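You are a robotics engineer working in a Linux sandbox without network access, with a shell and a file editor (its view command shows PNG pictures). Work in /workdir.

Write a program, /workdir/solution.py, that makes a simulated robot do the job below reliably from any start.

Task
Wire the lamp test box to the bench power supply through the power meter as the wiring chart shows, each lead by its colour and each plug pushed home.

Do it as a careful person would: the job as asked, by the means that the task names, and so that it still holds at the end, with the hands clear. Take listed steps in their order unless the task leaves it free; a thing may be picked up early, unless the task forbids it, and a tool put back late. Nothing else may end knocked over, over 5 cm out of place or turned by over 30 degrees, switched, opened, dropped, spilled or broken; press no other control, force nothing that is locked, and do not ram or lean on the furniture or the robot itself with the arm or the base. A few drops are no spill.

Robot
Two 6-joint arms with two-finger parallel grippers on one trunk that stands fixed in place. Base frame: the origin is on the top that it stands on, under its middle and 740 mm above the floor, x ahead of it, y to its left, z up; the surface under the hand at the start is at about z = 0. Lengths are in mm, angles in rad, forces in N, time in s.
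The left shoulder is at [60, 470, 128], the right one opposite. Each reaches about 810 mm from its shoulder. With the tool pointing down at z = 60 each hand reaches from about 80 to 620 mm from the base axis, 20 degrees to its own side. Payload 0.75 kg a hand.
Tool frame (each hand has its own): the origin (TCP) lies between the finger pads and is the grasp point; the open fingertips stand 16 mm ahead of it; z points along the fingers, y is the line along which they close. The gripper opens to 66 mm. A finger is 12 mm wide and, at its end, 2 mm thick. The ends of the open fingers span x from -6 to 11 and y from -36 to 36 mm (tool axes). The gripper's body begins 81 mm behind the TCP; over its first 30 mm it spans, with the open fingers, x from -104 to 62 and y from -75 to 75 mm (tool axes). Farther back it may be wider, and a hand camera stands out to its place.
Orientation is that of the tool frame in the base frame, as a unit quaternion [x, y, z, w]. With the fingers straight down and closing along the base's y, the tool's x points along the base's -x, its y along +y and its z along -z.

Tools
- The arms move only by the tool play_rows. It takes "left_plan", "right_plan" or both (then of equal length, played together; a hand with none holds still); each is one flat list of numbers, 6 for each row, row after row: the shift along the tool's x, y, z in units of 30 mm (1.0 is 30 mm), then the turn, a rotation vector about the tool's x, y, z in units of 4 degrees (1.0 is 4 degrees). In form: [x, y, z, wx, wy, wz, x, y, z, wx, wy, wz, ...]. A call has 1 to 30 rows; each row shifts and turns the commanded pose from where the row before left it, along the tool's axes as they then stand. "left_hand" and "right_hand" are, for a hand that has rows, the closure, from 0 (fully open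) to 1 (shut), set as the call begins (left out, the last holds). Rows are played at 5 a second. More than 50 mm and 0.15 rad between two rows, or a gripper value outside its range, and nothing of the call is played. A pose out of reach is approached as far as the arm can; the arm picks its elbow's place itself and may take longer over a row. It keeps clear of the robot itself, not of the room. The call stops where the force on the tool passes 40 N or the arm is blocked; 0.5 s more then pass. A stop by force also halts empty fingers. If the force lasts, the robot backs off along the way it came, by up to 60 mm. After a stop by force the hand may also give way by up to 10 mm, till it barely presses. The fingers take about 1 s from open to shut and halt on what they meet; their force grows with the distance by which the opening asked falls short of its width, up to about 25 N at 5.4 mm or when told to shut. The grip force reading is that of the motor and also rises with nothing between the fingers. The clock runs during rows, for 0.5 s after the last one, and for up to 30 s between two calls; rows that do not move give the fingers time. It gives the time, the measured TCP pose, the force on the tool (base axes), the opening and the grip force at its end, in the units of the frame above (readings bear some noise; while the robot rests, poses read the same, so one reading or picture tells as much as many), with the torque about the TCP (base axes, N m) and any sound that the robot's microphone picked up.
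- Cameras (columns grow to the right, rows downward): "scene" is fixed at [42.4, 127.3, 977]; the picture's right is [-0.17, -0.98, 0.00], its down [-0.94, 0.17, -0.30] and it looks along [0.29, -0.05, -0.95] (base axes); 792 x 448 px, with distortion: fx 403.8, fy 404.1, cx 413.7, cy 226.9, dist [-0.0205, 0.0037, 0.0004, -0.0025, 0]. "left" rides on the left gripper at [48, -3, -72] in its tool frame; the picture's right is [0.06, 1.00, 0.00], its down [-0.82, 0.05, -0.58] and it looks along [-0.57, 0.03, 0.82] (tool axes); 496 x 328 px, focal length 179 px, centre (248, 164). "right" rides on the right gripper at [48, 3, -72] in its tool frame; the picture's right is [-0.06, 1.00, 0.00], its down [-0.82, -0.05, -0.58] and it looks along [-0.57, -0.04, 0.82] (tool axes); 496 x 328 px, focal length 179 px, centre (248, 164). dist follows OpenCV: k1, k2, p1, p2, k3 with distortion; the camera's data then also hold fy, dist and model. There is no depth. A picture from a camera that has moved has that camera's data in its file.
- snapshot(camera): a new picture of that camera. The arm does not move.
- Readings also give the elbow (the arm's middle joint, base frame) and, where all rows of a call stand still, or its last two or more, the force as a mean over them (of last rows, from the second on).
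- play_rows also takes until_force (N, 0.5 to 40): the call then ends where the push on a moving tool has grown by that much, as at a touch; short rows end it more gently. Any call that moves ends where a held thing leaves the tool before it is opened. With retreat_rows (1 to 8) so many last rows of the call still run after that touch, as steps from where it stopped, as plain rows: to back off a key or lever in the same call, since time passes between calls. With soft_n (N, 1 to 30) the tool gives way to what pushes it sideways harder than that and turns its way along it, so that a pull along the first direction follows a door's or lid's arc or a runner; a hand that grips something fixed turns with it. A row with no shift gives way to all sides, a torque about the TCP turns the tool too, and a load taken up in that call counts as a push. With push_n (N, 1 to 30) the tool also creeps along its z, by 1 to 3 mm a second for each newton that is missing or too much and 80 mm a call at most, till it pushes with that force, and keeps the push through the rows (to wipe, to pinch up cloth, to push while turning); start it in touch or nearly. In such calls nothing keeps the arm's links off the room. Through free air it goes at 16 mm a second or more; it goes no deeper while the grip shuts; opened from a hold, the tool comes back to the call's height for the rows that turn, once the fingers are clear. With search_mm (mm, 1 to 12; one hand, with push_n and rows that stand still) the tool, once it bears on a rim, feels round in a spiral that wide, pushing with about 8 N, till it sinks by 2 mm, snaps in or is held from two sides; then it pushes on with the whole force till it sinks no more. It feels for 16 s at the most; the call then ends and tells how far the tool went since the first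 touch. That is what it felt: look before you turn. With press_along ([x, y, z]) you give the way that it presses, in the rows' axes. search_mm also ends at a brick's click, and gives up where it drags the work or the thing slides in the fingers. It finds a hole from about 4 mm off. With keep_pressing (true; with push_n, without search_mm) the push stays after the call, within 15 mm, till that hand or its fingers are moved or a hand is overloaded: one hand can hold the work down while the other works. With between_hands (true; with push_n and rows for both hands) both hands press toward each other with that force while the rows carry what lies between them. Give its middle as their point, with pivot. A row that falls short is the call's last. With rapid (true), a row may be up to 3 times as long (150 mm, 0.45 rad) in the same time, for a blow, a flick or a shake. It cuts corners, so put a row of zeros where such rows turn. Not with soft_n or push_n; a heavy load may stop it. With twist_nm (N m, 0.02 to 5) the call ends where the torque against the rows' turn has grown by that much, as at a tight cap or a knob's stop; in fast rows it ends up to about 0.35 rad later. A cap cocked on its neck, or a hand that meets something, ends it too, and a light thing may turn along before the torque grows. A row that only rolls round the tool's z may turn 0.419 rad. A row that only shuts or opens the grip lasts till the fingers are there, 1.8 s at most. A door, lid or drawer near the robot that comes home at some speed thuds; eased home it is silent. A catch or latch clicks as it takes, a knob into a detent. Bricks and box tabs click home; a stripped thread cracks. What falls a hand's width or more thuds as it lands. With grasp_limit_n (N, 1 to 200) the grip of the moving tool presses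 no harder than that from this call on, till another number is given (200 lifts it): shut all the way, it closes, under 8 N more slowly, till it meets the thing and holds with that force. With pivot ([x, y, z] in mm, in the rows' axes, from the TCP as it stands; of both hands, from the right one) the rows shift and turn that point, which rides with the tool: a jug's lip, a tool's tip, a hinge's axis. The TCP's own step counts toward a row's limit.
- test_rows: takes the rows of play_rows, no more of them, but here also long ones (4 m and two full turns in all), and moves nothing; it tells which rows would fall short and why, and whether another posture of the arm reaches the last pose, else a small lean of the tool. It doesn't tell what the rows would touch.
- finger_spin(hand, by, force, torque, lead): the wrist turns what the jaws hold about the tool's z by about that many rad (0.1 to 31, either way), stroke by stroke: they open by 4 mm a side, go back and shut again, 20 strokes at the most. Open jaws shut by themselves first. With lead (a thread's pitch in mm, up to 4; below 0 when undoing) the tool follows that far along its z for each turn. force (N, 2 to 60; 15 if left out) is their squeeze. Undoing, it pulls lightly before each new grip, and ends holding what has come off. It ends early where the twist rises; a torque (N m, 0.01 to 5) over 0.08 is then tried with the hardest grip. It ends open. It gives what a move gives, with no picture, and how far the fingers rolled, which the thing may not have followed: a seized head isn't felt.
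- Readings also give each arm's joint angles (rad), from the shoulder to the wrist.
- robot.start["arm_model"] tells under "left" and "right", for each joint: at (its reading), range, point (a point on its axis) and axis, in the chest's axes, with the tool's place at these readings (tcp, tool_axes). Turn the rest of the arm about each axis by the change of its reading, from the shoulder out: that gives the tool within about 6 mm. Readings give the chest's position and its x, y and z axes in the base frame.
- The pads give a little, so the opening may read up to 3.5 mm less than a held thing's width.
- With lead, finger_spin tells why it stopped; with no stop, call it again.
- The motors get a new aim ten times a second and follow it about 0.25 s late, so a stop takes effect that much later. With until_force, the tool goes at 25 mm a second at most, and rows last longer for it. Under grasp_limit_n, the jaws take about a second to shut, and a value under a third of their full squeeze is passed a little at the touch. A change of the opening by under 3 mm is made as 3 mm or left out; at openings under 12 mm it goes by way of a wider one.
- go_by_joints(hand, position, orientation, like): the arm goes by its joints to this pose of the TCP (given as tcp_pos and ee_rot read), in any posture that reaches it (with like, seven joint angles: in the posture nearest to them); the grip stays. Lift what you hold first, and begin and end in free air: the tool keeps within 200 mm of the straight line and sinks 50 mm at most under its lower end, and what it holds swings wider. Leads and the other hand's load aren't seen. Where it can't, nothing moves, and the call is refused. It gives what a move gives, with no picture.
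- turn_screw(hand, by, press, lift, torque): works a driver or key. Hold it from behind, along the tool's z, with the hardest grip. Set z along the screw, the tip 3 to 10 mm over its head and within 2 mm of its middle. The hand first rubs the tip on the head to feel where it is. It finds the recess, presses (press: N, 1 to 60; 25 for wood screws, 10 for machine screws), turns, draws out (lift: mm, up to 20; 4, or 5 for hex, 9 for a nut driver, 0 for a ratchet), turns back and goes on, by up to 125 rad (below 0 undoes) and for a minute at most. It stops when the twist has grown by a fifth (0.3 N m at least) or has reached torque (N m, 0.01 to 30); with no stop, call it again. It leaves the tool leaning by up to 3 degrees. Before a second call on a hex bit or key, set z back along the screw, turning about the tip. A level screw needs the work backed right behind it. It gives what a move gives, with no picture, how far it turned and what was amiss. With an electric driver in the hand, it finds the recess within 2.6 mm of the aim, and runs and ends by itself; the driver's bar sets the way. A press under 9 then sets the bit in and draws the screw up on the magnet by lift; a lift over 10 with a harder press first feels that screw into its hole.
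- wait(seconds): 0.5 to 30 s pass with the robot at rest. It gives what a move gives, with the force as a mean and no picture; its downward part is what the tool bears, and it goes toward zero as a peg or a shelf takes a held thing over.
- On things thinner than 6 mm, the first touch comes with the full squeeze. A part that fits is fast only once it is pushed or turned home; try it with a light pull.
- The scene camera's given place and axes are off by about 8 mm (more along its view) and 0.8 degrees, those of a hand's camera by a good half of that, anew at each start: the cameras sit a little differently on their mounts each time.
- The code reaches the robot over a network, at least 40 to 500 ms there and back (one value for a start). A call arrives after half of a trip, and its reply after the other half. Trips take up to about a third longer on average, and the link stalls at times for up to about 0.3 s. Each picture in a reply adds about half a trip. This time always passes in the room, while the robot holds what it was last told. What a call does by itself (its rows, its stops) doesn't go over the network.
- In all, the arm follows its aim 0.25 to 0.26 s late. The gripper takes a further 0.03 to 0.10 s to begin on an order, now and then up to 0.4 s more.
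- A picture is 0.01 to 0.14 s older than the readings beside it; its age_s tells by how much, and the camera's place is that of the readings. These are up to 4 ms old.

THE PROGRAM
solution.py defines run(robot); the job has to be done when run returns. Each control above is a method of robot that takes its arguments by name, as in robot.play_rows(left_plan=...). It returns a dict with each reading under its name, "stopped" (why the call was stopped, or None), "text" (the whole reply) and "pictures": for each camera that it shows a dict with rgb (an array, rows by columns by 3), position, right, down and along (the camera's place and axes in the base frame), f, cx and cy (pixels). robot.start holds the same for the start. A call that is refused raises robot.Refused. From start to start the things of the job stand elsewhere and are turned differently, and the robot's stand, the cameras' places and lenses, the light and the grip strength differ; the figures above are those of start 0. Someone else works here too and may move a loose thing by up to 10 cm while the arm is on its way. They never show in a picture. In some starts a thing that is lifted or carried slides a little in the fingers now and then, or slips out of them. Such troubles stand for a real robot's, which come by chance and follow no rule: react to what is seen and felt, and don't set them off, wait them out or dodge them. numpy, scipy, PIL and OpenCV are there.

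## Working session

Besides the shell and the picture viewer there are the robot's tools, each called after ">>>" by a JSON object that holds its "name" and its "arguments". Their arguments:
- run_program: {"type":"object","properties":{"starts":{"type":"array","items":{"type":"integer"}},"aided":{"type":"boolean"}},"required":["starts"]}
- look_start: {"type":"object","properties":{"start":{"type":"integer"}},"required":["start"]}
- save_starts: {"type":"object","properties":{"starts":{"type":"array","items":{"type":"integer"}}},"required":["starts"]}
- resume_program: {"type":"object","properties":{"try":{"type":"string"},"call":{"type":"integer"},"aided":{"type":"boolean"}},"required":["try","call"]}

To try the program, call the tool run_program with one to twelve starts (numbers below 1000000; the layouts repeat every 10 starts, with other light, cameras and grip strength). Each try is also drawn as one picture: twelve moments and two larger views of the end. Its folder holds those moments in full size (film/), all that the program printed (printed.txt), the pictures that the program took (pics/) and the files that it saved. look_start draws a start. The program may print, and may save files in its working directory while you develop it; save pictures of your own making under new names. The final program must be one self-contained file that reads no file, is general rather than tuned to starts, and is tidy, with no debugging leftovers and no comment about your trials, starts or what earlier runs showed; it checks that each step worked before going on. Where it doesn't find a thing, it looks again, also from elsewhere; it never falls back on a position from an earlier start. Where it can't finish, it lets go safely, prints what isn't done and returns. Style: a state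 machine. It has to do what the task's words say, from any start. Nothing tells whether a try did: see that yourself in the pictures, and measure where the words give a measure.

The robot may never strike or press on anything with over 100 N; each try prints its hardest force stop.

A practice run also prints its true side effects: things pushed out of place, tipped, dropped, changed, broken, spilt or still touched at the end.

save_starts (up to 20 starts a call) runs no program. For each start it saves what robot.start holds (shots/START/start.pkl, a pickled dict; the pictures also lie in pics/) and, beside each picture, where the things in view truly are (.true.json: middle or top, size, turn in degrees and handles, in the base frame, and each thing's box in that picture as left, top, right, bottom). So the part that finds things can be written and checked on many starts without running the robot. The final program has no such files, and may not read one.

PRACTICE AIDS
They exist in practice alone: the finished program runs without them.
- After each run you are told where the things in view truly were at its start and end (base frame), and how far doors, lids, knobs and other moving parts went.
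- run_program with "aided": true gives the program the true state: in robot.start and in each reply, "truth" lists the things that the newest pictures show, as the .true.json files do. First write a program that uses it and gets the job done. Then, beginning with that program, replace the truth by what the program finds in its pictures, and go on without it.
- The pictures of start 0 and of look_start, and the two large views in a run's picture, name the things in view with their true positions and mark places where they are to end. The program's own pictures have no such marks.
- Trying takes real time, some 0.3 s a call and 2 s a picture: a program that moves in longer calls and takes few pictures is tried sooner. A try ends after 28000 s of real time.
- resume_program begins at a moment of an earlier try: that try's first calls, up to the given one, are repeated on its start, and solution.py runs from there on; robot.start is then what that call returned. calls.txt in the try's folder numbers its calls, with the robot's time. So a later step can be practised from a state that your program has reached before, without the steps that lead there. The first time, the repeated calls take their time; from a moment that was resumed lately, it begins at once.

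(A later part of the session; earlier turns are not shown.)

```bash
cd /workdir && cat src/c_arm.py src/d_scene.py
```

```text
# -------------------------------------------------------------------------------------- arms

UPPER_ARM, ELBOW_BEND, FOREARM, WRIST_TO_TCP = np.hypot(300, 60), np.arctan2(60, 300), 300.0, 199.8
JOINT_LOW = np.array([-3.0, -1.75, 0.52, -2.9, 0.25, -2.95])
JOINT_HIGH = np.array([3.0, 1.17, 2.75, 2.9, 2.12, 2.95])
STIFFNESS = np.array([72.0, 260.0, 250.0, 60.0, 160.0, 40.0])  # of the joints' servos, N m / rad
STICTION = np.array([3.0, 7.0, 7.0, 1.5, 1.5, 3.0]) / 1000  # how far a joint stops short of its aim
SLACK = np.array([12.0, 26.0, 24.0, 22.0, 18.0, 20.0]) / 1000  # the most that a free joint rests off its aim
TRUNK = np.array([(40, 0, height, 25) for height in range(20, 420, 30)], float)  # as balls (x, y, z, radius)


def stance(position, heading, tilt, lean=0.0):
    """A pose of the tool: its place, and the three angles of tool_axes."""
    return np.r_[position, heading, tilt, lean]


def raised(pose, height):
    return pose + [0, 0, height, 0, 0, 0]


def turned_about(pose, pivot, heading, tilt):
    """A pose whose heading and tilt are changed by turning about a point."""
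    angles = pose[3:] + [heading, tilt, 0]
    return stance(pivot + tool_axes(*angles) @ tool_axes(*pose[3:]).T @ (pose[:3] - pivot), *angles)


def hand_balls(opening):
    """The hand as balls (x, y, z, radius) in tool axes; the first six are its fingertips."""
    half = opening / 2
    balls = [(x, side * (half + 1), 14, 2) for x in (-1, 2.5, 6) for side in (-1, 1)]
    for side in (-1, 1):
        for z, thick, width in ((2, 4, 8), (-12, 7, 12), (-27, 10, 17), (-44, 13, 23), (-64, 13, 25)):
            balls += [(1 + x * max(width - thick, 0), side * (half + thick + 1), z, thick + 1) for x in (-1, 1)]
    balls += [(x, y, -94, 16) for x in (-24, 14) for y in (-63, -38, -13, 13, 38, 63)]
    balls += [(48, 0, -80, 17), (-52, 0, -122, 26), (-10, 0, -130, 38), (0, 0, -170, 46), (0, 0, -210, 48)]
    balls += [(-84, y, z, 22) for y in (-11, 11) for z in (-100, -120)]
    return np.array(balls, float)


def block_distance(points, box, low, high):
    local = (points - box.foot) @ rot_z(box.heading)
    beyond = np.maximum(np.array(low) - local, local - np.array(high))
    return np.linalg.norm(beyond.clip(0), axis=-1) + beyond.max(-1).clip(None, 0)


def box_distance(points, box):
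    width, depth, height = BOX_SIZE[box.name]
    distance = block_distance(points, box, (0, -width / 2, -50), (depth, width / 2, height))
    if box.name == 'supply':
        knobs = block_distance(points, box, (-13, -55, 63), (0, -31, 117))
        distance = np.minimum(distance, knobs)
    return distance


def ball_gap(first, second):
    return (np.linalg.norm(first[:, None, :3] - second[:, :3], axis=-1) - first[:, None, 3] - second[:, 3]).min()


class Arm:
    """One arm. Joint angles are as the motors read them; poses are where the tool truly is."""

    def __init__(self, name, reading):
        self.name = name
        self.side = 1 if name == 'left' else -1
        self.shoulder = np.array([60.0, 470.0 * self.side, 128.0])
        self.offsets = np.zeros(6)
        self.read(reading)
        picture = reading['pictures'][name]
        axes = Rotation.from_quat(reading[name + '_ee_rot']).as_matrix()
        given = axes.T @ np.column_stack([picture['right'], picture['down'], picture['along']])
        self.mount = axes.T @ (np.array(picture['position']) - reading[name + '_tcp_pos'])
        self.mount_axes = Rotation.from_matrix(given).as_matrix()
        self.mount_known = False
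        self.mount_turn = np.zeros(3)
        self.aim, self.lag, self.way = self.joints.copy(), np.zeros(6), np.zeros(6)
        self.closure = 0.0

    def read(self, reading):
        self.joints = np.delete(np.array(reading[self.name + '_joint angles'], float), 2)
        self.opening = float(reading[self.name + '_width'])
        self.force = np.array(reading.get(self.name + '_mean force', reading[self.name + '_force']), float)

    def let_go(self):
        """The robot has given up its aim, and holds the arm where it stands."""
        self.aim, self.lag, self.way = self.joints.copy(), np.zeros(6), np.zeros(6)

    def chain(self, angles):
        """The tool's place and axes, the elbow, the wrist, and the joints' axes."""
        way = -self.side
        waist = rot_z(way * angles[0])
        elbow = self.shoulder + UPPER_ARM * waist @ rot_y(angles[1] + ELBOW_BEND) @ UP
        forearm = waist @ rot_y(angles[1] + angles[2])
        wrist = elbow + FOREARM * forearm[:, 2]
        rolled = forearm @ rot_z(way * angles[3])
        axes = rolled @ rot_y(angles[4]) @ rot_z(way * angles[5])
        pivots = np.array([way * UP, waist[:, 1], waist[:, 1], way * forearm[:, 2], rolled[:, 1], way * axes[:, 2]])
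        return wrist + WRIST_TO_TCP * axes[:, 2], axes, elbow, wrist, pivots

    def tool(self, joints=None):
        return self.chain((self.joints if joints is None else joints) + self.offsets)[:2]

    def pose(self):
        position, axes = self.tool()
        best = Rotation.from_matrix(axes @ rot_y(np.pi).T).as_euler('ZXY')
        return stance(position, best[0], -best[2], best[1])

    def camera(self, joints):
        position, axes = self.tool(joints)
        return position + axes @ self.mount, axes @ self.mount_axes @ turn(self.mount_turn)

    def joints_for(self, pose):
        """The joint angles of a pose; None if it is out of reach."""
        way, axes = -self.side, tool_axes(*pose[3:])
        wrist = pose[:3] - WRIST_TO_TCP * axes[:, 2] - self.shoulder
        cosine = (wrist @ wrist - UPPER_ARM ** 2 - FOREARM ** 2) / (2 * UPPER_ARM * FOREARM)
        if abs(cosine) >= 1:
            return None
        bend, azimuth = np.arccos(cosine), heading_of(wrist)
        upper = np.arctan2(np.hypot(*wrist[:2]), wrist[2]) - np.arctan2(FOREARM * np.sin(bend), UPPER_ARM + FOREARM * cosine)
        hand = (rot_z(azimuth) @ rot_y(upper + bend)).T @ axes
        return np.array([way * azimuth, upper - ELBOW_BEND, bend + ELBOW_BEND, way * np.arctan2(hand[1, 2], hand[0, 2]),
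                         np.arccos(hand[2, 2]), way * np.arctan2(hand[2, 1], -hand[2, 0])]) - self.offsets

    def room(self, pose):
        """How far a pose keeps from the joints' limits (below 0: out of reach)."""
        joints = self.joints_for(pose)
        return -1.0 if joints is None else min((joints - JOINT_LOW).min(), (JOINT_HIGH - joints).min())

    def bracing(self, joints, force, point):
        """How far the aims must lead the joints for the soft servos to put a force on a point."""
        _, _, elbow, wrist, pivots = self.chain(joints + self.offsets)
        origins = np.array([self.shoulder, self.shoulder, elbow, wrist, wrist, wrist])
        return np.cross(pivots, point - origins) @ force / 1000 / STIFFNESS

    def rows(self, aims):
        """The plan that carries the commanded pose from the present aim through these."""
        poses = [self.chain(aim)[:2] for aim in [self.aim, *aims]]
        rows = [np.r_[axes.T @ (goal - position) / 30, turn_between(axes, goal_axes) / (4 * DEG)]
                for (position, axes), (goal, goal_axes) in zip(poses, poses[1:])]
        return {self.name + '_plan': np.concatenate(rows).tolist()}

    def balls(self, joints, opening):
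        """The hand and the forearm as balls (x, y, z, radius)."""
        position, axes, elbow, wrist, _ = self.chain(joints + self.offsets)
        hand = hand_balls(opening)
        hand[:, :3] = position + hand[:, :3] @ axes.T
        forearm = np.linspace(wrist, elbow, 7)[1:]
        return np.vstack([hand, np.column_stack([forearm, np.full(6, 42.0)])])

    def line(self, start, end, step):
        """Joint angles along a straight move, short enough for one row each; None if out of reach."""
        start, end = start.copy(), end.copy()
        for pose in (start, end):
            outward = heading_of(pose[:3] - WRIST_TO_TCP * tool_axes(*pose[3:])[:, 2] - self.shoulder)
            pose[3] = outward + wrap(pose[3] - outward)
        change = end - start
        count = int(np.ceil(max(np.linalg.norm(change[:3]) / step, np.linalg.norm(change[3:]) / min(0.11, step / 200), 1)))
        path = [self.joints_for(start + change * k / count) for k in range(count + 1)]
        if any(joints is None for joints in path) or np.abs(np.diff(path, axis=0)).max() > 0.5:
            return None
        inside = (np.array(path[1:]) > JOINT_LOW - 0.05) & (np.array(path[1:]) < JOINT_HIGH + 0.05)
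        return path[1:] if inside[len(inside) // 4:].all() else None

# ------------------------------------------------------------------- putting pictures together

def sight_collar(view, box, index):
    """The pixel of an empty socket's middle; None if it doesn't show well near where it should."""
    if view.scale_at(box.socket(index)) < 0.5:
        return None
    centre, quality = fit_collar(view, box.socket(index), box.heading)
    plain = quality > 3.0 and collar_score(view, centre, box.heading, BOX_SOCKETS[box.name][index][1]) > 0.5
    return view.project(centre) if plain else None


def socket_sightings(view, box):
    """(view, box name, socket, pixel) for each socket of a box that shows well."""
    pixels = [sight_collar(view, box, index) for index in range(len(BOX_SOCKETS[box.name]))]
    return [(view, box.name, index, pixel) for index, pixel in enumerate(pixels) if pixel is not None]


def socket_marks(view, box):
    """For each socket that shows, its place and the plug that stands in it (None: it is empty)."""
    marks = {}
    for index in range(len(BOX_SOCKETS[box.name])):
        plug = fit_seated_plug(view, box, index) if index in box.filled else None
        if plug and plug.match > 0.52 and np.linalg.norm(plug.middle - box.plug(index).middle) < 14:
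            marks[index] = plug.middle + SEATED_NOSE * plug.axis, plug
        elif (pixel := sight_collar(view, box, index)) is not None:
            marks[index] = view.on_level(pixel, SOCKET_HEIGHT), None
    return marks


def fit_box(view, guess):
    """The box laid over its sockets in a picture, and their marks; None if too few show near the guess."""
    def box_at(values):
        return replace(guess, foot=guess.foot + [values[0], values[1], 0], heading=guess.heading + values[2] * DEG)

    def offset(box, index):
        place, plug = marks[index]
        return ((place - box.socket(index)) @ rot_z(box.heading))[:2] * [0.2 if plug and index in box.ajar else 1, 1]

    def misfit(values):
        box = box_at(values)
        errors = [offset(box, index) / (1.5 if plug else 0.7) for index, (_, plug) in marks.items()]
        turns = [wrap(heading_of(plug.axis) - box.heading) / (2 * DEG) for _, plug in marks.values() if plug]
        return np.concatenate(errors + [turns, values / [40, 40, turning]])

    values = np.zeros(3)
    for _ in range(3):
        marks = socket_marks(view, box_at(values))
        if not marks:
            return None
        for turning in (1.0, 20.0):
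            values = solve(misfit, values, np.full(3, 0.02), 8, robust=2.0)
            if np.abs(misfit(values)).max() < 2.2:
                break
    box = box_at(values)
    agreeing = sum(np.linalg.norm(offset(box, index)) < 3.5 for index in marks)
    log('fit_box', box.name, len(marks), agreeing, values.round(1), np.abs(misfit(values)).max().round(1))  #D
    enough = agreeing > len(BOX_SOCKETS[box.name]) / 2 or (agreeing > 0 and np.linalg.norm(values) < 5)
    return (box, marks) if enough else None


def calibrate(arms, boxes, sockets, marks):
    """Fit the joints' offsets, the cameras' tilt and the boxes' places to all sightings.
    marks holds, for each plug seen more than once, its (view, pixel) pairs."""
    names = list(boxes)
    views = {sighting[0] for sighting in sockets} | {view for mark in marks for view, _ in mark}
    spread = np.tile([0.8, 0.9, 0.9, 2.2, 1.7, 1.7, 0.4, 0.4, 0.4], len(arms))
    start = [np.r_[arm.offsets, arm.mount_turn] / DEG for arm in arms]
    start += [np.r_[boxes[name].foot[:2], boxes[name].heading / DEG] for name in names]

    def misfit(values):
        for arm, part in zip(arms, values[:len(spread)].reshape(-1, 9) * DEG):
            arm.offsets, arm.mount_turn = part[:6], part[6:]
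        for name, (x, y, heading) in zip(names, values[len(spread):].reshape(-1, 3)):
            boxes[name] = Box(name, np.array([x, y, 0.0]), heading * DEG)
        for view in views:
            view.place()
        errors = [view.project(boxes[name].socket(index)) - pixel for view, name, index, pixel in sockets]
        for mark in marks:
            spots = [view.on_level(pixel, PLUG_RADIUS) for view, pixel in mark]
            spot = np.average(spots, 0, [view.scale_at(spot) ** 2 for (view, _), spot in zip(mark, spots)])
            errors += [0.7 * (view.project(spot) - pixel) for view, pixel in mark]
        return np.concatenate(errors + [0.7 * values[:len(spread)] / spread])

    values = np.concatenate(start)
    for robust in (6.0, 1.5):
        values = solve(misfit, values, np.full(len(values), 0.01), 8, robust)
    return float(np.median(np.abs(misfit(values))))


def group_plugs(found):
    """Sort (view, plug) pairs into groups that show the same plug, the nearest view first."""
    groups = []
    for view, plug in sorted(found, key=lambda pair: -pair[1].clearness):
        for group in groups:
            first = group[0][1]
            if first.colour == plug.colour and np.linalg.norm(first.middle - plug.middle) < 13:
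                group.append((view, plug))
                break
        else:
            groups.append([(view, plug)])
    return groups


def chart_colours(view, meter):
    """The colour of the wire at each terminal of the chart behind the meter; None if it is not plain."""
    lefts, heights = np.arange(300, -301, -1.0), np.arange(330, 190, -1.0)[:, None]
    sheet = np.stack(np.broadcast_arrays(meter.foot[0] + 176 + heights / 3, meter.foot[1] + lefts, heights), -1)
    shown = np.isfinite(view.at(view.share['red'], sheet))
    if shown.mean() < 0.3:
        return None
    flat = np.nan_to_num(view.at(view.balanced, sheet)) * shown[..., None]
    flat = flat / np.percentile(flat[shown], 85, axis=0).astype(np.float32)
    radius = np.hypot(*np.mgrid[-10:11, -10:11])
    disc, ring = radius < 4, np.abs(radius - 8.5) < 1
    spots = cv2.filter2D(flat.min(2), -1, ring / ring.sum() - disc / disc.sum())
    spots *= cv2.erode(shown.astype(np.uint8), np.ones((15, 15)))
    best, dots = 0.15, None
    for scale in np.arange(0.88, 1.13, 0.01):
        for slope in np.arange(-0.06, 0.061, 0.015):
            shifts = np.rint(np.outer(CHART_DOTS, [slope, scale])).astype(int)
            layers = np.array([np.roll(spots, -shift, (0, 1)) for shift in shifts])
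            scores = (layers.min(0) + layers.mean(0) / 4)[12:-12, 180:-180]
            if scores.max() > best:
                best, dots = scores.max(), shifts + np.unravel_index(scores.argmax(), scores.shape) + (12, 180)
    if dots is None:
        return None
    inks = 1 - cv2.GaussianBlur(flat, (0, 0), 1.5)[dots[:, 0], dots[:, 1]]
    order = [max(CHART_INKS, key=lambda colour: unit(np.array(CHART_INKS[colour])) @ ink) for ink in inks]
    log('chart', round(best, 2), dots[0], *order)  #D
    return order if all(order.count(colour) == 2 for colour in COLOURS) else None


def cable_share(view, plug, along, across, colour):
    """The share of some spots around a lying plug that show a lead of this colour."""
    spots = plug.points(*along)[:, None] + np.outer(across, np.cross(UP, plug.axis))
    return float((np.nan_to_num(view.at(view.share[colour], spots)) > 0.6).mean())


def clutter(view, plug):
    """How much of each lead lies where the fingers must go, or across the plug."""
    shares = {colour: cable_share(view, plug, range(-15, 8), (-14, -12, -10, 10, 12, 14), colour) for colour in COLOURS}
    for colour in set(COLOURS) - {plug.colour}:
        shares[colour] += cable_share(view, plug, range(-15, 12), (-3, 0, 3), colour)
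        shares[colour] += 0.5 * min(cable_share(view, plug, range(12, 29), (across,), colour) for across in (-6, 6))
    return shares


def finger_places(view, plug):
    """How far to the left and to the right of a plug's axis a fingertip finds bare bench. Where
    something touches the plug, the fingertip is to go into the seam."""
    places = []
    for side in (1, -1):
        taken = (across for across in np.arange(8.0, 19.0) if
                 sum(cable_share(view, plug, range(-10, 7, 2), (side * across,), colour) for colour in COLOURS) > 0.3)
        places.append((PLUG_RADIUS + next(taken, 19.0)) / 2)
    return places


def on_map(image, points):
    """The values of a map of the bench at some points; 0 beyond its rim."""
    return np.nan_to_num(sample(image.astype(np.float32), (points - BENCH[0, 0])[..., 1::-1] / BENCH_STEP))


class Bench:
    """Where the leads lie: their loose plugs, and a map of each colour."""

    def __init__(self, body):
        self.body = body
        self.loose = {colour: [] for colour in COLOURS}
        self.cables = {colour: np.zeros(BENCH.shape[:2], bool) for colour in COLOURS}
        self.ranges = np.full(BENCH.shape[:2], np.inf)  # from how far each point of the map was seen

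    def open_ground(self):
        """The part of the map that lies in front of the boxes or beside them, and off the arms' feet."""
        ground = np.all([np.linalg.norm((BENCH - arm.shoulder)[..., :2], axis=-1) > 125 for arm in (self.body.left, self.body.right)], 0)
        for box in self.body.boxes.values():
            width, depth, _ = BOX_SIZE[box.name]
            ground &= block_distance(BENCH, box, (0, -width / 2, -50), (depth + 200, width / 2, 50)) > 1
        return ground

    def shown(self, view):
        near = np.linalg.norm(BENCH - view.position, axis=-1) < min(420, 2.6 * view.position[2])
        return near & self.open_ground() & np.isfinite(view.at(view.share['red'], BENCH))

    def plugs_in(self, view, colours=COLOURS):
        """The loose plugs in a picture."""
        shown, seated = self.shown(view), self.body.seated().values()
        plugs = [plug for colour in colours for plug in find_plugs(view, colour, shown)
                 if all(np.linalg.norm(np.cross(unit(plug.middle - view.position), home.middle - view.position)) > 18
                        for home in seated if colour in (home.colour, 'black'))]
        for plug in plugs:
            plug.clearness, plug.clutter = view.scale_at(plug.middle) * plug.match ** 2, clutter(view, plug)
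        return plugs

    def note(self, view, plugs):
        """Bring the map and the lists of plugs up to date with a picture."""
        ranges = np.linalg.norm(BENCH - view.position, axis=-1)
        nearer = self.shown(view) & (ranges < self.ranges)
        self.ranges[nearer] = ranges[nearer]
        for colour in COLOURS:
            self.cables[colour][nearer] = view.at(view.share[colour], BENCH)[nearer] > 0.45
            still_there = [plug for plug in self.loose[colour] if not view.at(view.share[colour], plug.points(-8, 0, 8)).max() < 0.3]
            known = [(view, plug) for plug in plugs + still_there if plug.colour == colour]
            self.loose[colour] = [group[0][1] for group in group_plugs(known)]

    def forget(self, colour):
        """Look for a lead afresh, and let new sightings of the others count for more than the old ones."""
        self.loose[colour] = []
        self.cables[colour][:] = False
        self.ranges[:] = np.inf
        for plug in itertools.chain(*self.loose.values()):
            plug.clearness /= 2

    def cable_of(self, plug):
        """Points along the cable behind a loose plug, CABLE_STEP apart, from the arc that fits the map best."""
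        ridge = np.maximum(self.cables[plug.colour], 0.4 * np.any(list(self.cables.values()), 0))
        lengths = np.arange(0, 90, CABLE_STEP)
        shift, kink, bend, twist = (grid.reshape(-1, 1) for grid in np.meshgrid(
            np.arange(-4, 5, 2), np.arange(-24, 25, 4), np.arange(-1, 1.01, 0.1), np.arange(-0.012, 0.013, 0.004)))
        headings = heading_of(plug.axis) + (kink + bend * lengths + twist * lengths ** 2) * DEG
        arcs = plug.points(PLUG_TAIL) + shift[..., None] * np.cross(UP, plug.axis) - CABLE_STEP * np.cumsum(level(headings), 1)
        found = on_map(cv2.GaussianBlur(ridge, (0, 0), 1), arcs)
        best = found.mean(1).argmax()
        gaps = np.convolve(np.r_[found[best], 0, 0, 0], np.ones(3), 'valid') < 0.4
        return arcs[best, :gaps.argmax()]

    def crowding(self, spot):
        """The share of the ground on either side of a place on a cable that any lead takes up."""
        beside = spot.points(*range(-8, 9, 2))[:, None] + np.outer([-14, -12, -10, -8, -6, 6, 8, 10, 12, 14], np.cross(UP, spot.axis))
        return on_map(np.any(list(self.cables.values()), 0), beside).mean()

    def clearance(self, colour, points):
        """How far points lie from the other leads, the boxes and the map's rim."""
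        taken = ~self.open_ground() | np.any([self.cables[other] for other in COLOURS if other != colour], 0)
        distance = BENCH_STEP * cv2.distanceTransform((~taken).astype(np.uint8), cv2.DIST_L2, 3)
        return on_map(distance, points)


@dataclass
class Grip:
    """A plug in the fingers: its middle in tool axes, and the tilt and swing that make it level."""
    colour: str
    middle: np.ndarray
    tilt: float
    swing: float = 0.0

    @classmethod
    def usual(cls, colour, tilt=GRIP_TILT):
        frame = tool_axes(0, tilt)
        return cls(colour, np.array([GRIP_BACK, 0, (frame @ FINGERTIP)[2] + PLUG_RADIUS]) @ frame, tilt)

    def plug(self, position, axes):
        axis = tool_axes(0, self.tilt).T @ level(self.swing)
        return Plug(self.colour, position + axes @ self.middle, axes @ axis)

    def stance_for(self, tip, heading, lean):
        """The tool's pose that lays the plug level along a heading, its tip on a point."""
        angles = heading - self.swing * np.cos(lean), self.tilt + self.swing * np.sin(lean), lean
        return stance(tip - self.plug(np.zeros(3), tool_axes(*angles)).tip, *angles)


def fit_grip(view, grip, spread, hidden=None):
    """How the plug lies in the fingers now, from the outlines of its nose and of its boot, and their
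    contrast over the misfit. It may have slid (along, across, up), pitched between the pads or swung."""
    tool = view.arm.tool(view.joints)
    frame = tool_axes(0, grip.tilt)
    pivot = grip.middle + (PAD_MIDDLE - grip.middle) @ frame[0] * frame[0]
    free = cv2.erode(view.free.astype(np.uint8), np.ones((3, 3))) > 0

    def grip_at(values):
        tilt = grip.tilt + values[3] * DEG
        middle = pivot + (frame @ (grip.middle - pivot) + values[:3]) @ tool_axes(0, tilt)
        return Grip(grip.colour, middle, tilt, grip.swing + values[4] * DEG)

    def windows_for(trials):
        found = []
        for cones in PLUG_ENDS:
            outline = [view.project(cone_points(grip_at(values).plug(*tool), cone)) for values in trials for cone in cones]
            pixels = pixels_near(np.vstack(outline), 4, view.light.shape)
            pixels = pixels[free[pixels[:, 1], pixels[:, 0]]]
            found.append(pixels[~hidden(pixels)] if hidden else pixels)
        return [pixels for pixels in found if len(pixels) > 60]

    def misfit(values):
        plug = grip_at(values).plug(*tool)
        errors = [shading_misfit(view, plug, pixels)[0].ravel() / 0.2 for pixels in windows]
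        return np.concatenate(errors + [np.tile(values / spread / 5, 25)])

    trials = [np.array([along, 0, 0, pitch, 0]) * spread for along in (0, -2, 2) for pitch in np.linspace(-2.5, 2.5, 15)]
    windows = windows_for(trials[:15:7])
    values = min(trials, key=lambda values: np.log1p((misfit(values) / 0.5) ** 2).sum())
    for _ in range(2):
        windows = windows_for([values])
        values = solve(misfit, values, np.full(5, 0.02), 8, robust=0.5)
    grip = grip_at(values)
    return grip, min((shading_misfit(view, grip.plug(*tool), pixels)[1] for pixels in windows), default=0.0)


def shading_misfit(view, plug, pixels):
    """What is left of some pixels when the plug's shell, its pin and the ground get one shade each,
    and the contrast between shell and ground over that."""
    shell, pin = plug_silhouette(view, plug, pixels, 0.9)
    slope, ground = (pixels - pixels.mean(0)) / 10, 1 - shell - pin
    terms = np.column_stack([shell, ground, pin, shell[:, None] * slope, ground[:, None] * slope])
    shades, weighted = np.sqrt(view.balanced[pixels[:, 1], pixels[:, 0]]), terms.T
    for _ in range(2):
        colours = np.linalg.solve(weighted @ terms + np.diag([0.01] * 3 + [2.0] * 4), weighted @ shades)
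        errors = terms @ colours - shades
        weighted = terms.T / (1 + (errors ** 2).sum(1) / 0.01)
    return errors, np.linalg.norm(colours[0] - colours[1]) / np.sqrt(3 * np.mean(errors ** 2))
```

```bash
cd /workdir && cat src/e_robot.py && sed -n 1,300p src/f_job.py
```

```text
# ------------------------------------------------------------------------------------ motion

class Trouble(Exception):
    """A step did not work out."""


class Body:
    """The two arms and what they hear: plays moves, and keeps them clear of the boxes."""

    def __init__(self, robot):
        self.robot = robot
        self.left, self.right = Arm('left', robot.start), Arm('right', robot.start)
        self.boxes = {}
        self.sounds = []

    def other(self, arm):
        return self.right if arm is self.left else self.left

    def seated(self):
        """The plugs that are home, by their terminals."""
        return {(box.name, index): box.plug(index) for box in self.boxes.values() for index in box.filled}

    def look(self, arm):
        reply = self.robot.snapshot(camera=arm.name)
        self.listen(reply)
        picture = reply['pictures'][arm.name]
        view = View(picture, arm, arm.joints.copy(), arm.opening)
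        dump(view, picture)  #D
        return view

    def play(self, arm, aims, still=1, closure=None, **options):
        """Play joint aims as rows. Gives why the robot stopped, or None."""
        steps, last = [], arm.aim
        for aim in aims:
            (start, start_axes), (end, end_axes) = arm.chain(last)[:2], arm.chain(aim)[:2]
            size = max(np.linalg.norm(end - start) / 42, np.linalg.norm(turn_between(start_axes, end_axes)) / 0.13)
            steps += list(np.linspace(last, aim, int(size) + 2)[1:])
            last = aim
        steps += [last] * still
        if closure is not None:
            arm.closure = options[arm.name + '_hand'] = closure
        for first in range(0, len(steps), 30):
            part = [arm.aim] + steps[first:first + 30]
            reply = self.robot.play_rows(**arm.rows(part[1:]), **options)
            arm.aim = part[-1]
            self.take(reply)
            trace(arm, reply)  #D
            if reply['stopped']:
                reached = np.argmin([np.abs(aim - arm.lag - arm.joints).max() for aim in part])
                arm.aim = part[reached]
                if 'now the measured' in reply['text']:
                    self.left.let_go()
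                    self.right.let_go()
                return reply['stopped']
            short = re.search(r'out of reach.*?row (\d+)', reply['text'])
            if short:
                arm.aim = part[min(int(short[1]), len(part)) - 1]
                return 'a pose is out of reach'
        return None

    def can_play(self, arm, aims):
        """Whether the robot, which keeps its arms apart by its own rule, would follow these aims."""
        return 'fall short' not in self.robot.test_rows(**arm.rows(aims))['text']

    def take(self, reply):
        self.left.read(reply)
        self.right.read(reply)
        self.listen(reply)

    def listen(self, reply):
        self.sounds += [line for line in reply['text'].splitlines() if 'heard' in line]

    def heard(self, sound):
        """How often a sound has been heard so far."""
        return sum(line.count(sound) for line in self.sounds)

    def follow(self, arm, path, free=True, **options):
        """Move along joint angles, leading each joint by what its friction holds it back."""
        aims, last = [], arm.joints
        for joints in path:
            way = np.where(np.abs(joints - last) > 0.0011, np.sign(joints - last), arm.way)
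            arm.lag, arm.way = arm.lag + (way - arm.way) * STICTION, way
            last = np.where(np.abs(joints - last) > 0.0011, joints, last)
            aims.append(joints + arm.lag)
        before = arm.joints  #D
        stopped = self.play(arm, aims, **options)
        log('           moved', ((path[-1] - before) * 1000).round().astype(int), 'miss', ((arm.joints - path[-1]) * 1000).round().astype(int), (arm.tool()[0] - arm.tool(path[-1])[0]).round(1), 'q', arm.joints.round(2))  #D
        if free and not stopped:
            arm.lag = (arm.aim - arm.joints).clip(-SLACK, SLACK)
            arm.aim = arm.joints + arm.lag
        return stopped

    def go(self, arm, pose, step=12.0, **options):
        path = arm.line(arm.pose(), pose, step)
        if path is None:
            raise Trouble(f'the {arm.name} hand cannot reach its place')
        return self.follow(arm, path, **options)

    def rise(self, arm, height):
        """Lift the hand: straight up if the arm can, else from the shoulder."""
        if height > 2:
            pose = arm.pose()
            self.follow(arm, arm.line(pose, raised(pose, height), 12.0) or [arm.joints - [0, height / 400, 0, 0, 0, 0]])

    def settle(self, arm, pose, within):
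        """Close in on a pose. Gives how far from it the tool rests."""
        for _ in range(2):
            if np.linalg.norm(arm.tool()[0] - pose[:3]) < within or self.go(arm, pose, until_force=18):
                break
        return np.linalg.norm(arm.tool()[0] - pose[:3])

    def grip(self, arm, closure):
        return self.play(arm, [], still=2 + int(5 * abs(closure - arm.closure)), closure=closure)

    def lean_on(self, arm, joints, force, point, rows=1, **options):
        """Aim at joint angles with the lead that puts a force on a point."""
        aim = joints + arm.lag + arm.bracing(joints, force, point)
        return self.play(arm, np.linspace(arm.aim, aim, rows + 1)[1:], **options)

    def relax(self, arm, rows=4):
        """Take the push off an arm without moving it."""
        self.play(arm, np.linspace(arm.aim, arm.joints + arm.lag / 2, rows + 1)[1:], still=0)

    def gap(self, arm, joints, opening=None, alone=False):
        """The least gap between the arm and the bench (which the fingertips may touch), the boxes,
        the trunk, the seated plugs and, unless it is taken to be alone, the other arm."""
        balls, other = arm.balls(joints, arm.opening if opening is None else opening), self.other(arm)
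        gaps = [(balls[6:, 2] - balls[6:, 3]).min() + 6, ball_gap(balls, TRUNK)]
        gaps += [(box_distance(balls[:, :3], box) - balls[:, 3]).min() for box in self.boxes.values()]
        gaps += [ball_gap(balls, plug.balls()) for plug in self.seated().values()]
        if not alone:
            gaps.append(ball_gap(balls, other.balls(other.joints, other.opening)) - 8)
        return min(gaps)

    def route(self, arm, goal, step, grip=None):
        """Joint angles of the shortest clear way to a pose: straight, or up, across and down."""
        start, goal_joints = arm.pose(), arm.joints_for(goal)
        if goal_joints is None:
            return None
        need = min(8.0, self.gap(arm, arm.joints) - 1, self.gap(arm, goal_joints) - 1)
        lowest = min(start[2], goal[2], 70.0) - 2
        choices = []
        for height in (75, 105, 135, 170, 210):
            ends = [raised(pose, max(height - pose[2], 0)) for pose in (start, goal)]
            choices.append(ends)
            for back, tilt in ((40, 10), (90, 0)):
                middle = (ends[0] + ends[1]) / 2
                outward = heading_of(middle[:3] - arm.shoulder)
                heading = outward + (wrap(start[3] - outward) + wrap(goal[3] - outward)) / 2
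                choices.append([ends[0], stance(middle[:3] - [back, 0, 0], heading, tilt * DEG), ends[1]])
        for vias in choices:
            corners = [start] + [via for via in vias if np.abs(via - start).max() > 1 and np.abs(via - goal).max() > 1] + [goal]
            legs = [arm.line(first, second, step) for first, second in zip(corners, corners[1:])]
            if any(leg is None for leg in legs):
                continue
            path = [joints for leg in legs for joints in leg]
            between = [(first + second) / 2 for first, second in zip(path, path[1:])]
            if all(self.passes(arm, joints, need, lowest, grip) for joints in path + between):
                return path
        return None

    def passes(self, arm, joints, need, lowest, grip):
        position, axes = arm.tool(joints)
        if grip and min(box_distance(grip.plug(position, axes).tip, box) for box in self.boxes.values()) < 8:
            return False
        return position[2] > lowest and self.gap(arm, joints) > need

    def travel(self, arm, goal, grip=None, **options):
        path = self.route(arm, goal, 22.0 if grip else 36.0, grip)
        if path is None:
            raise Trouble(f'the {arm.name} hand finds no clear way')
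        stopped = self.follow(arm, path, still=2, **options)
        if stopped:
            raise Trouble(f'the {arm.name} hand was stopped on its way: {stopped}')

    def park(self, arm):
        place = stance([270, 400 * arm.side, 215], -0.25 * arm.side, 0.0)
        if np.linalg.norm(arm.tool()[0] - place[:3]) > 25:
            self.travel(arm, place)


# --------------------------------------------------------------------------------------- job

TERMINALS = [(name, index) for name, sockets in BOX_SOCKETS.items() for index in range(len(sockets))]
OPEN, NARROW, SNUG, SHUT = 0.0, 0.65, 0.77, 1.0  # closures: to look, to straddle a plug, to touch down, to hold
LAMP_TOP, HOLD_FORCE = 88.0, 26.0
PIN_LENGTH = PLUG_TIP - PLUG_FRONT
SETBACKS_PER_LEAD, SETBACKS_IN_ALL = 8, 30
PUSH_FORCE, PUSHES = 15.0, ((0, 2.5), (2, 3.5), (4, 3.5))  # for each push the force added, and the degrees of rocking
HELD_DEPTH = 11.0  # a pin that is farther in stays there when it is let go
AWKWARD = 5.0  # a plug that is more awkward to take than this is first laid down anew
HOPELESS = 6.0  # and one that is still so awkward at any tilt is pulled out by its cable

# Looks over the bench: x, y, z, then heading, tilt and lean in degrees.
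SURVEY = {'left': [(330, 330, 190, 0, 0, 0), (310, 270, 120, 0, 25, 8), (290, 210, 125, -35, 22, 10),
                   (230, 240, 185, -30, 0, 0), (335, 160, 190, 0, 0, 0), (300, 120, 125, 35, 25, 0),
                   (300, 90, 115, 0, 35, 0), (230, 60, 180, 0, 0, -10), (303, 0, 115, 0, 28, -15)],
          'right': [(335, -130, 190, 0, 0, 0), (300, -140, 115, 0, 30, 0), (295, -100, 125, 35, 25, 0),
                    (230, -30, 180, 0, 0, 0), (290, -50, 125, -30, 25, 0), (300, 10, 115, 0, 28, 15),
                    (330, -40, 165, 10, 8, 15)]}
SURVEY_SHIFTS = ((0, 0, 0), (-50, -70, 20), (-50, 70, 20))  # for a first, a second and a third round
# Looks at the chart: back from the meter, height, then heading and tilt in degrees.
CHART_LOOKS = ((130, 160, -6, 35), (110, 200, -6, 40), (160, 170, -12, 40), (90, 190, 0, 35),
               (160, 170, 6, 40), (130, 170, -18, 35), (130, 170, 14, 35), (190, 190, 0, 45))
# Looks at a box: back from it, to its left, and height.
BOX_LOOKS = ((85, 0, 128), (130, 0, 150), (130, 60, 150), (130, -60, 150), (190, 0, 160), (60, 0, 170))


def in_degrees(pose):
    return np.array(pose, float) * [1, 1, 1, DEG, DEG, DEG]


def left_first(plugs):
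    """A lead's loose plugs, the left one first as seen along their pins."""
    way = sum(plug.axis for plug in plugs)
    return sorted(plugs, key=lambda plug: -np.cross(way, plug.middle)[2])


@dataclass
class Move:
    """A plug to be taken by an arm, either for a socket or to be laid down on a berth. Where the
    cable is taken instead, plug is the place on it, and behind tells how far off the real one lies."""
    arm: Arm
    plug: Plug
    tilt: float
    lean: float
    cost: float
    terminal: tuple = None
    berth: Plug = None
    behind: float = 0.0

    def repeats(self, other):
        alike = self.arm is other.arm and self.tilt == other.tilt
        return alike and np.linalg.norm(self.plug.middle - other.plug.middle) < 12


class Job:
    """The state machine. Each state is a method that gives the next state."""

    def __init__(self, robot):
        self.body = Body(robot)
        self.boxes = self.body.boxes
        self.bench = Bench(self.body)
        self.wiring = {}  # terminal -> colour that the chart asks for
        self.colour = self.move = self.landing = self.grip = None
        self.waiting = None  # the lead for which this one is moved out of the way
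        self.berths, self.berthed = [], None  # where this lead's plugs are yet to be laid, and the one laid last
        self.shifts = dict.fromkeys(COLOURS, 0)  # how often each lead has been laid down anew
        self.tugs = dict.fromkeys(COLOURS, 0)  # and how often it has been pulled by its cable
        self.socket = self.doubt = self.lean = None  # the socket aimed at, its covariance, the hand's lean there
        self.misses = self.snaps = self.pops = 0
        self.hold = None  # the free hand's joint angles and its fingertips' place on the lamp box
        self.barred = []  # the hand's angles in the holds that left the other hand no way
        self.hooked = self.laying = False
        self.failed = []  # the moves that went wrong
        self.setbacks = dict.fromkeys((None, *COLOURS), 0)

    def run(self):
        state = self.survey
        while state:
            mark(self, state)  #D
            try:
                state = state()
            except (Trouble, self.body.robot.Refused) as trouble:
                print(f'{state.__name__}: {trouble}')
                log('TROUBLE', state.__name__, trouble)  #D
                self.setbacks[self.colour] += 1
                state = self.recover if sum(self.setbacks.values()) < SETBACKS_IN_ALL + 6 else None
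        missing = self.open_terminals() + self.ajar_terminals() if self.wiring else TERMINALS
        print(f'not done: no plug is home in {missing}' if missing else 'all eight plugs are home')

    # Finding out where things are

    def look_around(self, arm):
        """One hand's pictures of the bench, from high up first; they also tell where its camera sits."""
        body, views = self.body, []
        body.park(body.other(arm))
        for pose in SURVEY[arm.name]:
            pose = in_degrees(pose) + np.r_[SURVEY_SHIFTS[self.setbacks[None] % 3], 0, 0, 0]
            if arm.room(pose) > -0.04 and body.gap(arm, arm.joints_for(pose), 66) > 0:
                body.travel(arm, pose, closure=OPEN)
                views.append(body.look(arm))
                for box in find_boxes(views[-1]):
                    self.boxes.setdefault(box.name, box)
        if not views:
            raise Trouble(f'the {arm.name} hand finds no place to look from')
        arm.mount, arm.mount_known = fit_mount(views), True
        log('mount', arm.name, arm.mount.round(1), len(views))  #D
        for view in views:
            view.place()
            view.paint()
        return views

    def survey(self):
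        arms = self.body.right, self.body.left
        self.boxes.clear()
        views = [view for arm in arms for view in self.look_around(arm)]
        seen = [(view, box) for view in views for box in find_boxes(view)]
        sockets = []
        for name in BOX_SIZE:
            own = [(view, box) for view, box in seen if box.name == name]
            if not own:
                raise Trouble(f'the {name} was not found')
            middle = min((box for _, box in own), key=lambda box: sum(np.linalg.norm(box.foot - b.foot) for _, b in own))
            self.boxes[name] = middle
            sockets += [s for view, box in own if np.linalg.norm(box.foot - middle.foot) < 45 for s in socket_sightings(view, box)]
        calibrate(arms, self.boxes, sockets, [])
        sockets = [sighting for view in views for box in self.boxes.values() for sighting in socket_sightings(view, box)]
        found = {view: self.bench.plugs_in(view) for view in views}
        groups = group_plugs([(view, plug) for view in views for plug in found[view]])
        marks = [[(view, view.project(plug.middle)) for view, plug in group] for group in groups if len(group) > 1]
        error = calibrate(arms, self.boxes, sockets, marks)
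        log('calib2', len(sockets), [len(m) for m in marks], round(error, 2), *[(np.r_[a.offsets, a.mount_turn] / DEG).round(1) for a in arms], self.boxes)  #D
        if error > 2.0:
            raise Trouble('the pictures of the bench do not fit together')
        for view in views:
            self.bench.note(view, found[view])
        return self.read_chart

    def read_chart(self):
        """Read the chart till two pictures agree."""
        meter, orders = self.boxes['meter'], []
        for back, height, heading, tilt in CHART_LOOKS:
            view = self.look_from(self.body.left, meter.point(-back, 0, height), heading * DEG, tilt)
            order = view and chart_colours(view, meter)
            if order and order in orders:
                self.wiring = dict(zip(TERMINALS, order))
                return self.next_lead
            orders.append(order)
        raise Trouble('the wiring chart could not be read')

    def open_terminals(self, colour=None):
        """The sockets that still want a plug, from left to right."""
        return [(name, index) for (name, index), wanted in self.wiring.items()
                if index not in self.boxes[name].filled and colour in (None, wanted)]

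    def ajar_terminals(self):
        return [(box.name, index) for box in self.boxes.values() for index in box.ajar]

    def loose_plugs(self, colour):
        return left_first(self.bench.loose[colour][:len(self.open_terminals(colour))])

    def look_from(self, arm, place, heading, tilt):
        """A picture with open fingers from a place, the hand leaning as far as it must; None if out of reach."""
        body = self.body
        body.park(body.other(arm))
        for lean in (0, 10, 20, 30):
            pose = stance(place, heading, tilt * DEG, -arm.side * lean * DEG)
            if arm.room(pose) > 0 and body.gap(arm, arm.joints_for(pose), 66) > 5:
                body.travel(arm, pose, closure=OPEN)
                return body.look(arm)
        return None

    def find_box(self, box, arm):
        """Look at a box's sockets, from farther and farther off till they are found. Notes its place,
        and gives its sockets' marks. A socket that has lost its plug is open again."""
        for back, left, height in BOX_LOOKS:
            view = self.look_from(arm, box.point(-back, left, height), box.heading, 25)
            if view is None:
                continue
            others = [replace(found, filled=box.filled, ajar=box.ajar) for found in find_boxes(view, self.body.seated()) if found.name == box.name]
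            found, marks = next(filter(None, (fit_box(view, guess) for guess in [box] + others)), (None, {}))
            if found:
                box.foot, box.heading = found.foot, found.heading
                for index, (_, plug) in marks.items():
                    if plug is None and index in box.filled:
                        print(f'the {box.filled.pop(index)} plug has come out of the {box.name}')
                        box.ajar.discard(index)
                return marks
        raise Trouble(f'the {box.name} was not found')

    def find_plugs(self):
        """Look over the bench, first where the lead is expected, till its loose plugs are seen."""
        body, colour = self.body, self.colour
        terminals, spots = self.open_terminals(colour), [plug.middle for plug in self.loose_plugs(colour)]
        expected = np.mean(spots, 0) if spots else self.boxes[terminals[0][0]].socket(terminals[0][1]) - [100, 0, 0]
        places = [np.array([x, y, 0.0]) for x in (345, 235, 135) for y in range(-260, 481, 120)]
        places.sort(key=lambda place: np.linalg.norm((place - expected) * [1.5, 1, 0]))
        self.bench.forget(colour)
        for place in [expected.clip([150, -260, 0], [350, 480, 0])] + places:
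            arm = body.left if place[1] > (-10 if body.right.tool()[0][1] < -300 else 50) else body.right
            view = self.look_from(arm, [max(place[0], 215), place[1], 150], 0, min(place[0] - 215, 0) / 4)
            if view:
                self.bench.note(view, self.bench.plugs_in(view))
                log('found', colour, [(p.middle[:2].round(), round(heading_of(p.axis) / DEG), round(p.match, 2), {c: round(v, 2) for c, v in p.clutter.items() if v > 0.01}) for p in self.bench.loose[colour]])  #D
            if len(self.bench.loose[colour]) >= len(terminals):
                break
        if not self.bench.loose[colour]:
            raise Trouble(f'no loose {colour} plug was found')
        return self.choose_shift if self.waiting or self.berths else self.choose_move

    # Planning

    def under_loop(self, colour, points):
        """How far points lie inside the outline that a lead will have when both its plugs are home."""
        ends = [self.boxes[name].plug(index) for (name, index), wanted in self.wiring.items() if wanted == colour]
        corners = np.vstack([ends[0].points(-25, -197), ends[1].points(-197, -25)])
        part = np.linspace(0, 1, 15)[:, None]
        curve = np.hstack([(1 - part) ** 3, 3 * part * (1 - part) ** 2, 3 * part ** 2 * (1 - part), part ** 3]) @ corners
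        outline = np.vstack([ends[0].tip, curve, ends[1].tip])
        return -outside_distance(outline[:, :2], points.reshape(-1, 3)[:, :2]).reshape(points.shape[:-1])

    def blockers(self, colour):
        """The leads that lie on this one's plugs, or that it would cover."""
        front = min(self.boxes[name].socket(index)[0] for (name, index), wanted in self.wiring.items() if wanted == colour)

        def blocks(other):
            cable = BENCH[self.bench.cables[other]]
            cable = cable[np.abs(cable[:, 0] - front + 70) < 50]
            if len(self.open_terminals(other)) == 2 and (self.under_loop(colour, cable) > 5).sum() > 60:
                return True
            covered = any(self.under_loop(colour, plug.points(-15, 5, 25)).max() > -4 for plug in self.loose_plugs(other))
            return covered or any(plug.clutter.get(other, 0) > 0.04 for plug in self.loose_plugs(colour))

        others = [other for other in COLOURS if other != colour and self.open_terminals(other)]
        return [other for other in others if self.shifts[other] < 2 and self.setbacks[other] < 4 and blocks(other)]

    def next_lead(self):
        """Finish a lead that is begun; else take the one for which least has to be moved out of the way."""
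        self.colour = self.move = self.socket = self.waiting = self.berthed = None
        self.berths = []
        if sum(self.setbacks.values()) >= SETBACKS_IN_ALL or self.setbacks[None] > 5:
            return self.clear_hands
        if not self.wiring:
            return self.survey
        for terminal in self.ajar_terminals():
            if self.setbacks[self.wiring[terminal]] < SETBACKS_PER_LEAD:
                self.colour = self.wiring[terminal]
                arm = min(self.pluggers(terminal).items(), key=lambda pair: pair[1])[0]
                self.move = Move(arm, self.boxes[terminal[0]].plug(terminal[1]), GRIP_TILT, 0.0, 0.0, terminal)
                return self.retake
        colours = [colour for colour in COLOURS if self.open_terminals(colour) and self.setbacks[colour] < SETBACKS_PER_LEAD]
        if not colours or self.body.heard('pop') > self.pops:
            return self.check_work

        def bother(colour):
            blockers = self.blockers(colour)
            nearness = np.mean([plug.middle[0] for plug in self.loose_plugs(colour)] or [0])
            clutter = sum(sum(plug.clutter.values()) for other in blockers for plug in self.loose_plugs(other))
            work = sum(len(self.open_terminals(other)) for other in blockers) + 25 * clutter - nearness / 100
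            return self.setbacks[colour] // 4, len(self.open_terminals(colour)), work

        log('bother', {colour: (round(bother(colour)[2], 1), *self.blockers(colour)) for colour in colours})  #D
        self.colour = min(colours, key=bother)
        return self.find_plugs

    def grasp_stance(self, plug, tilt, lean):
        """The pose in which the fingertips stand on the bench on either side of a plug's body."""
        heading = heading_of(plug.axis)
        axes = tool_axes(heading, tilt, lean)
        depth = (tool_axes(0, tilt) @ FINGERTIP)[2]
        above = -depth - PLUG_RADIUS + (0.5 + 7 * abs(np.sin(lean))) / np.cos(lean)
        return stance(plug.middle - GRIP_BACK * plug.axis + above * np.cross(axes[:, 1], -plug.axis), heading, tilt, lean)

    def grasp(self, arm, plug, tilt):
        """The least awkward way for an arm to take a plug with this tilt, or None."""
        moves = []
        for lean in np.arange(-36, 37, 4) * DEG:
            pose = self.grasp_stance(plug, tilt, lean)
            room, gap = self.leeway(arm, pose)
            if room > 0.02 and gap > 2:
                cost = (lean / (12 * DEG)) ** 2 + max(9 - gap, 0) ** 2 / 10 + 20 * max(0.15 - room, 0) + abs(tilt - GRIP_TILT) / (15 * DEG)
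                moves.append(Move(arm, plug, tilt, lean, cost))
        best = min(moves, key=lambda move: move.cost, default=None)
        return best and replace(best, cost=best.cost + 3 * sum(best.repeats(other) for other in self.failed))

    def grasps(self, plug, tilts):
        """All ways for either arm to take a plug with these tilts in degrees, the least awkward first."""
        moves = [self.grasp(arm, plug, tilt * DEG) for arm in (self.body.left, self.body.right) for tilt in tilts]
        return sorted(filter(None, moves), key=lambda move: move.cost)

    def leeway(self, arm, pose):
        """The room in the joints and the gap around the hand, from a pose on the bench upward."""
        room = min(arm.room(pose), arm.room(raised(pose, 55)))
        if room < 0:
            return room, 0.0
        return room, min(self.body.gap(arm, arm.joints_for(raised(pose, up)), 26, alone=True) for up in (0, 30))

    def plugging(self, arm, terminal, grip):
        """How awkward it is for an arm to plug a socket, and the best lean of the hand for it."""
```

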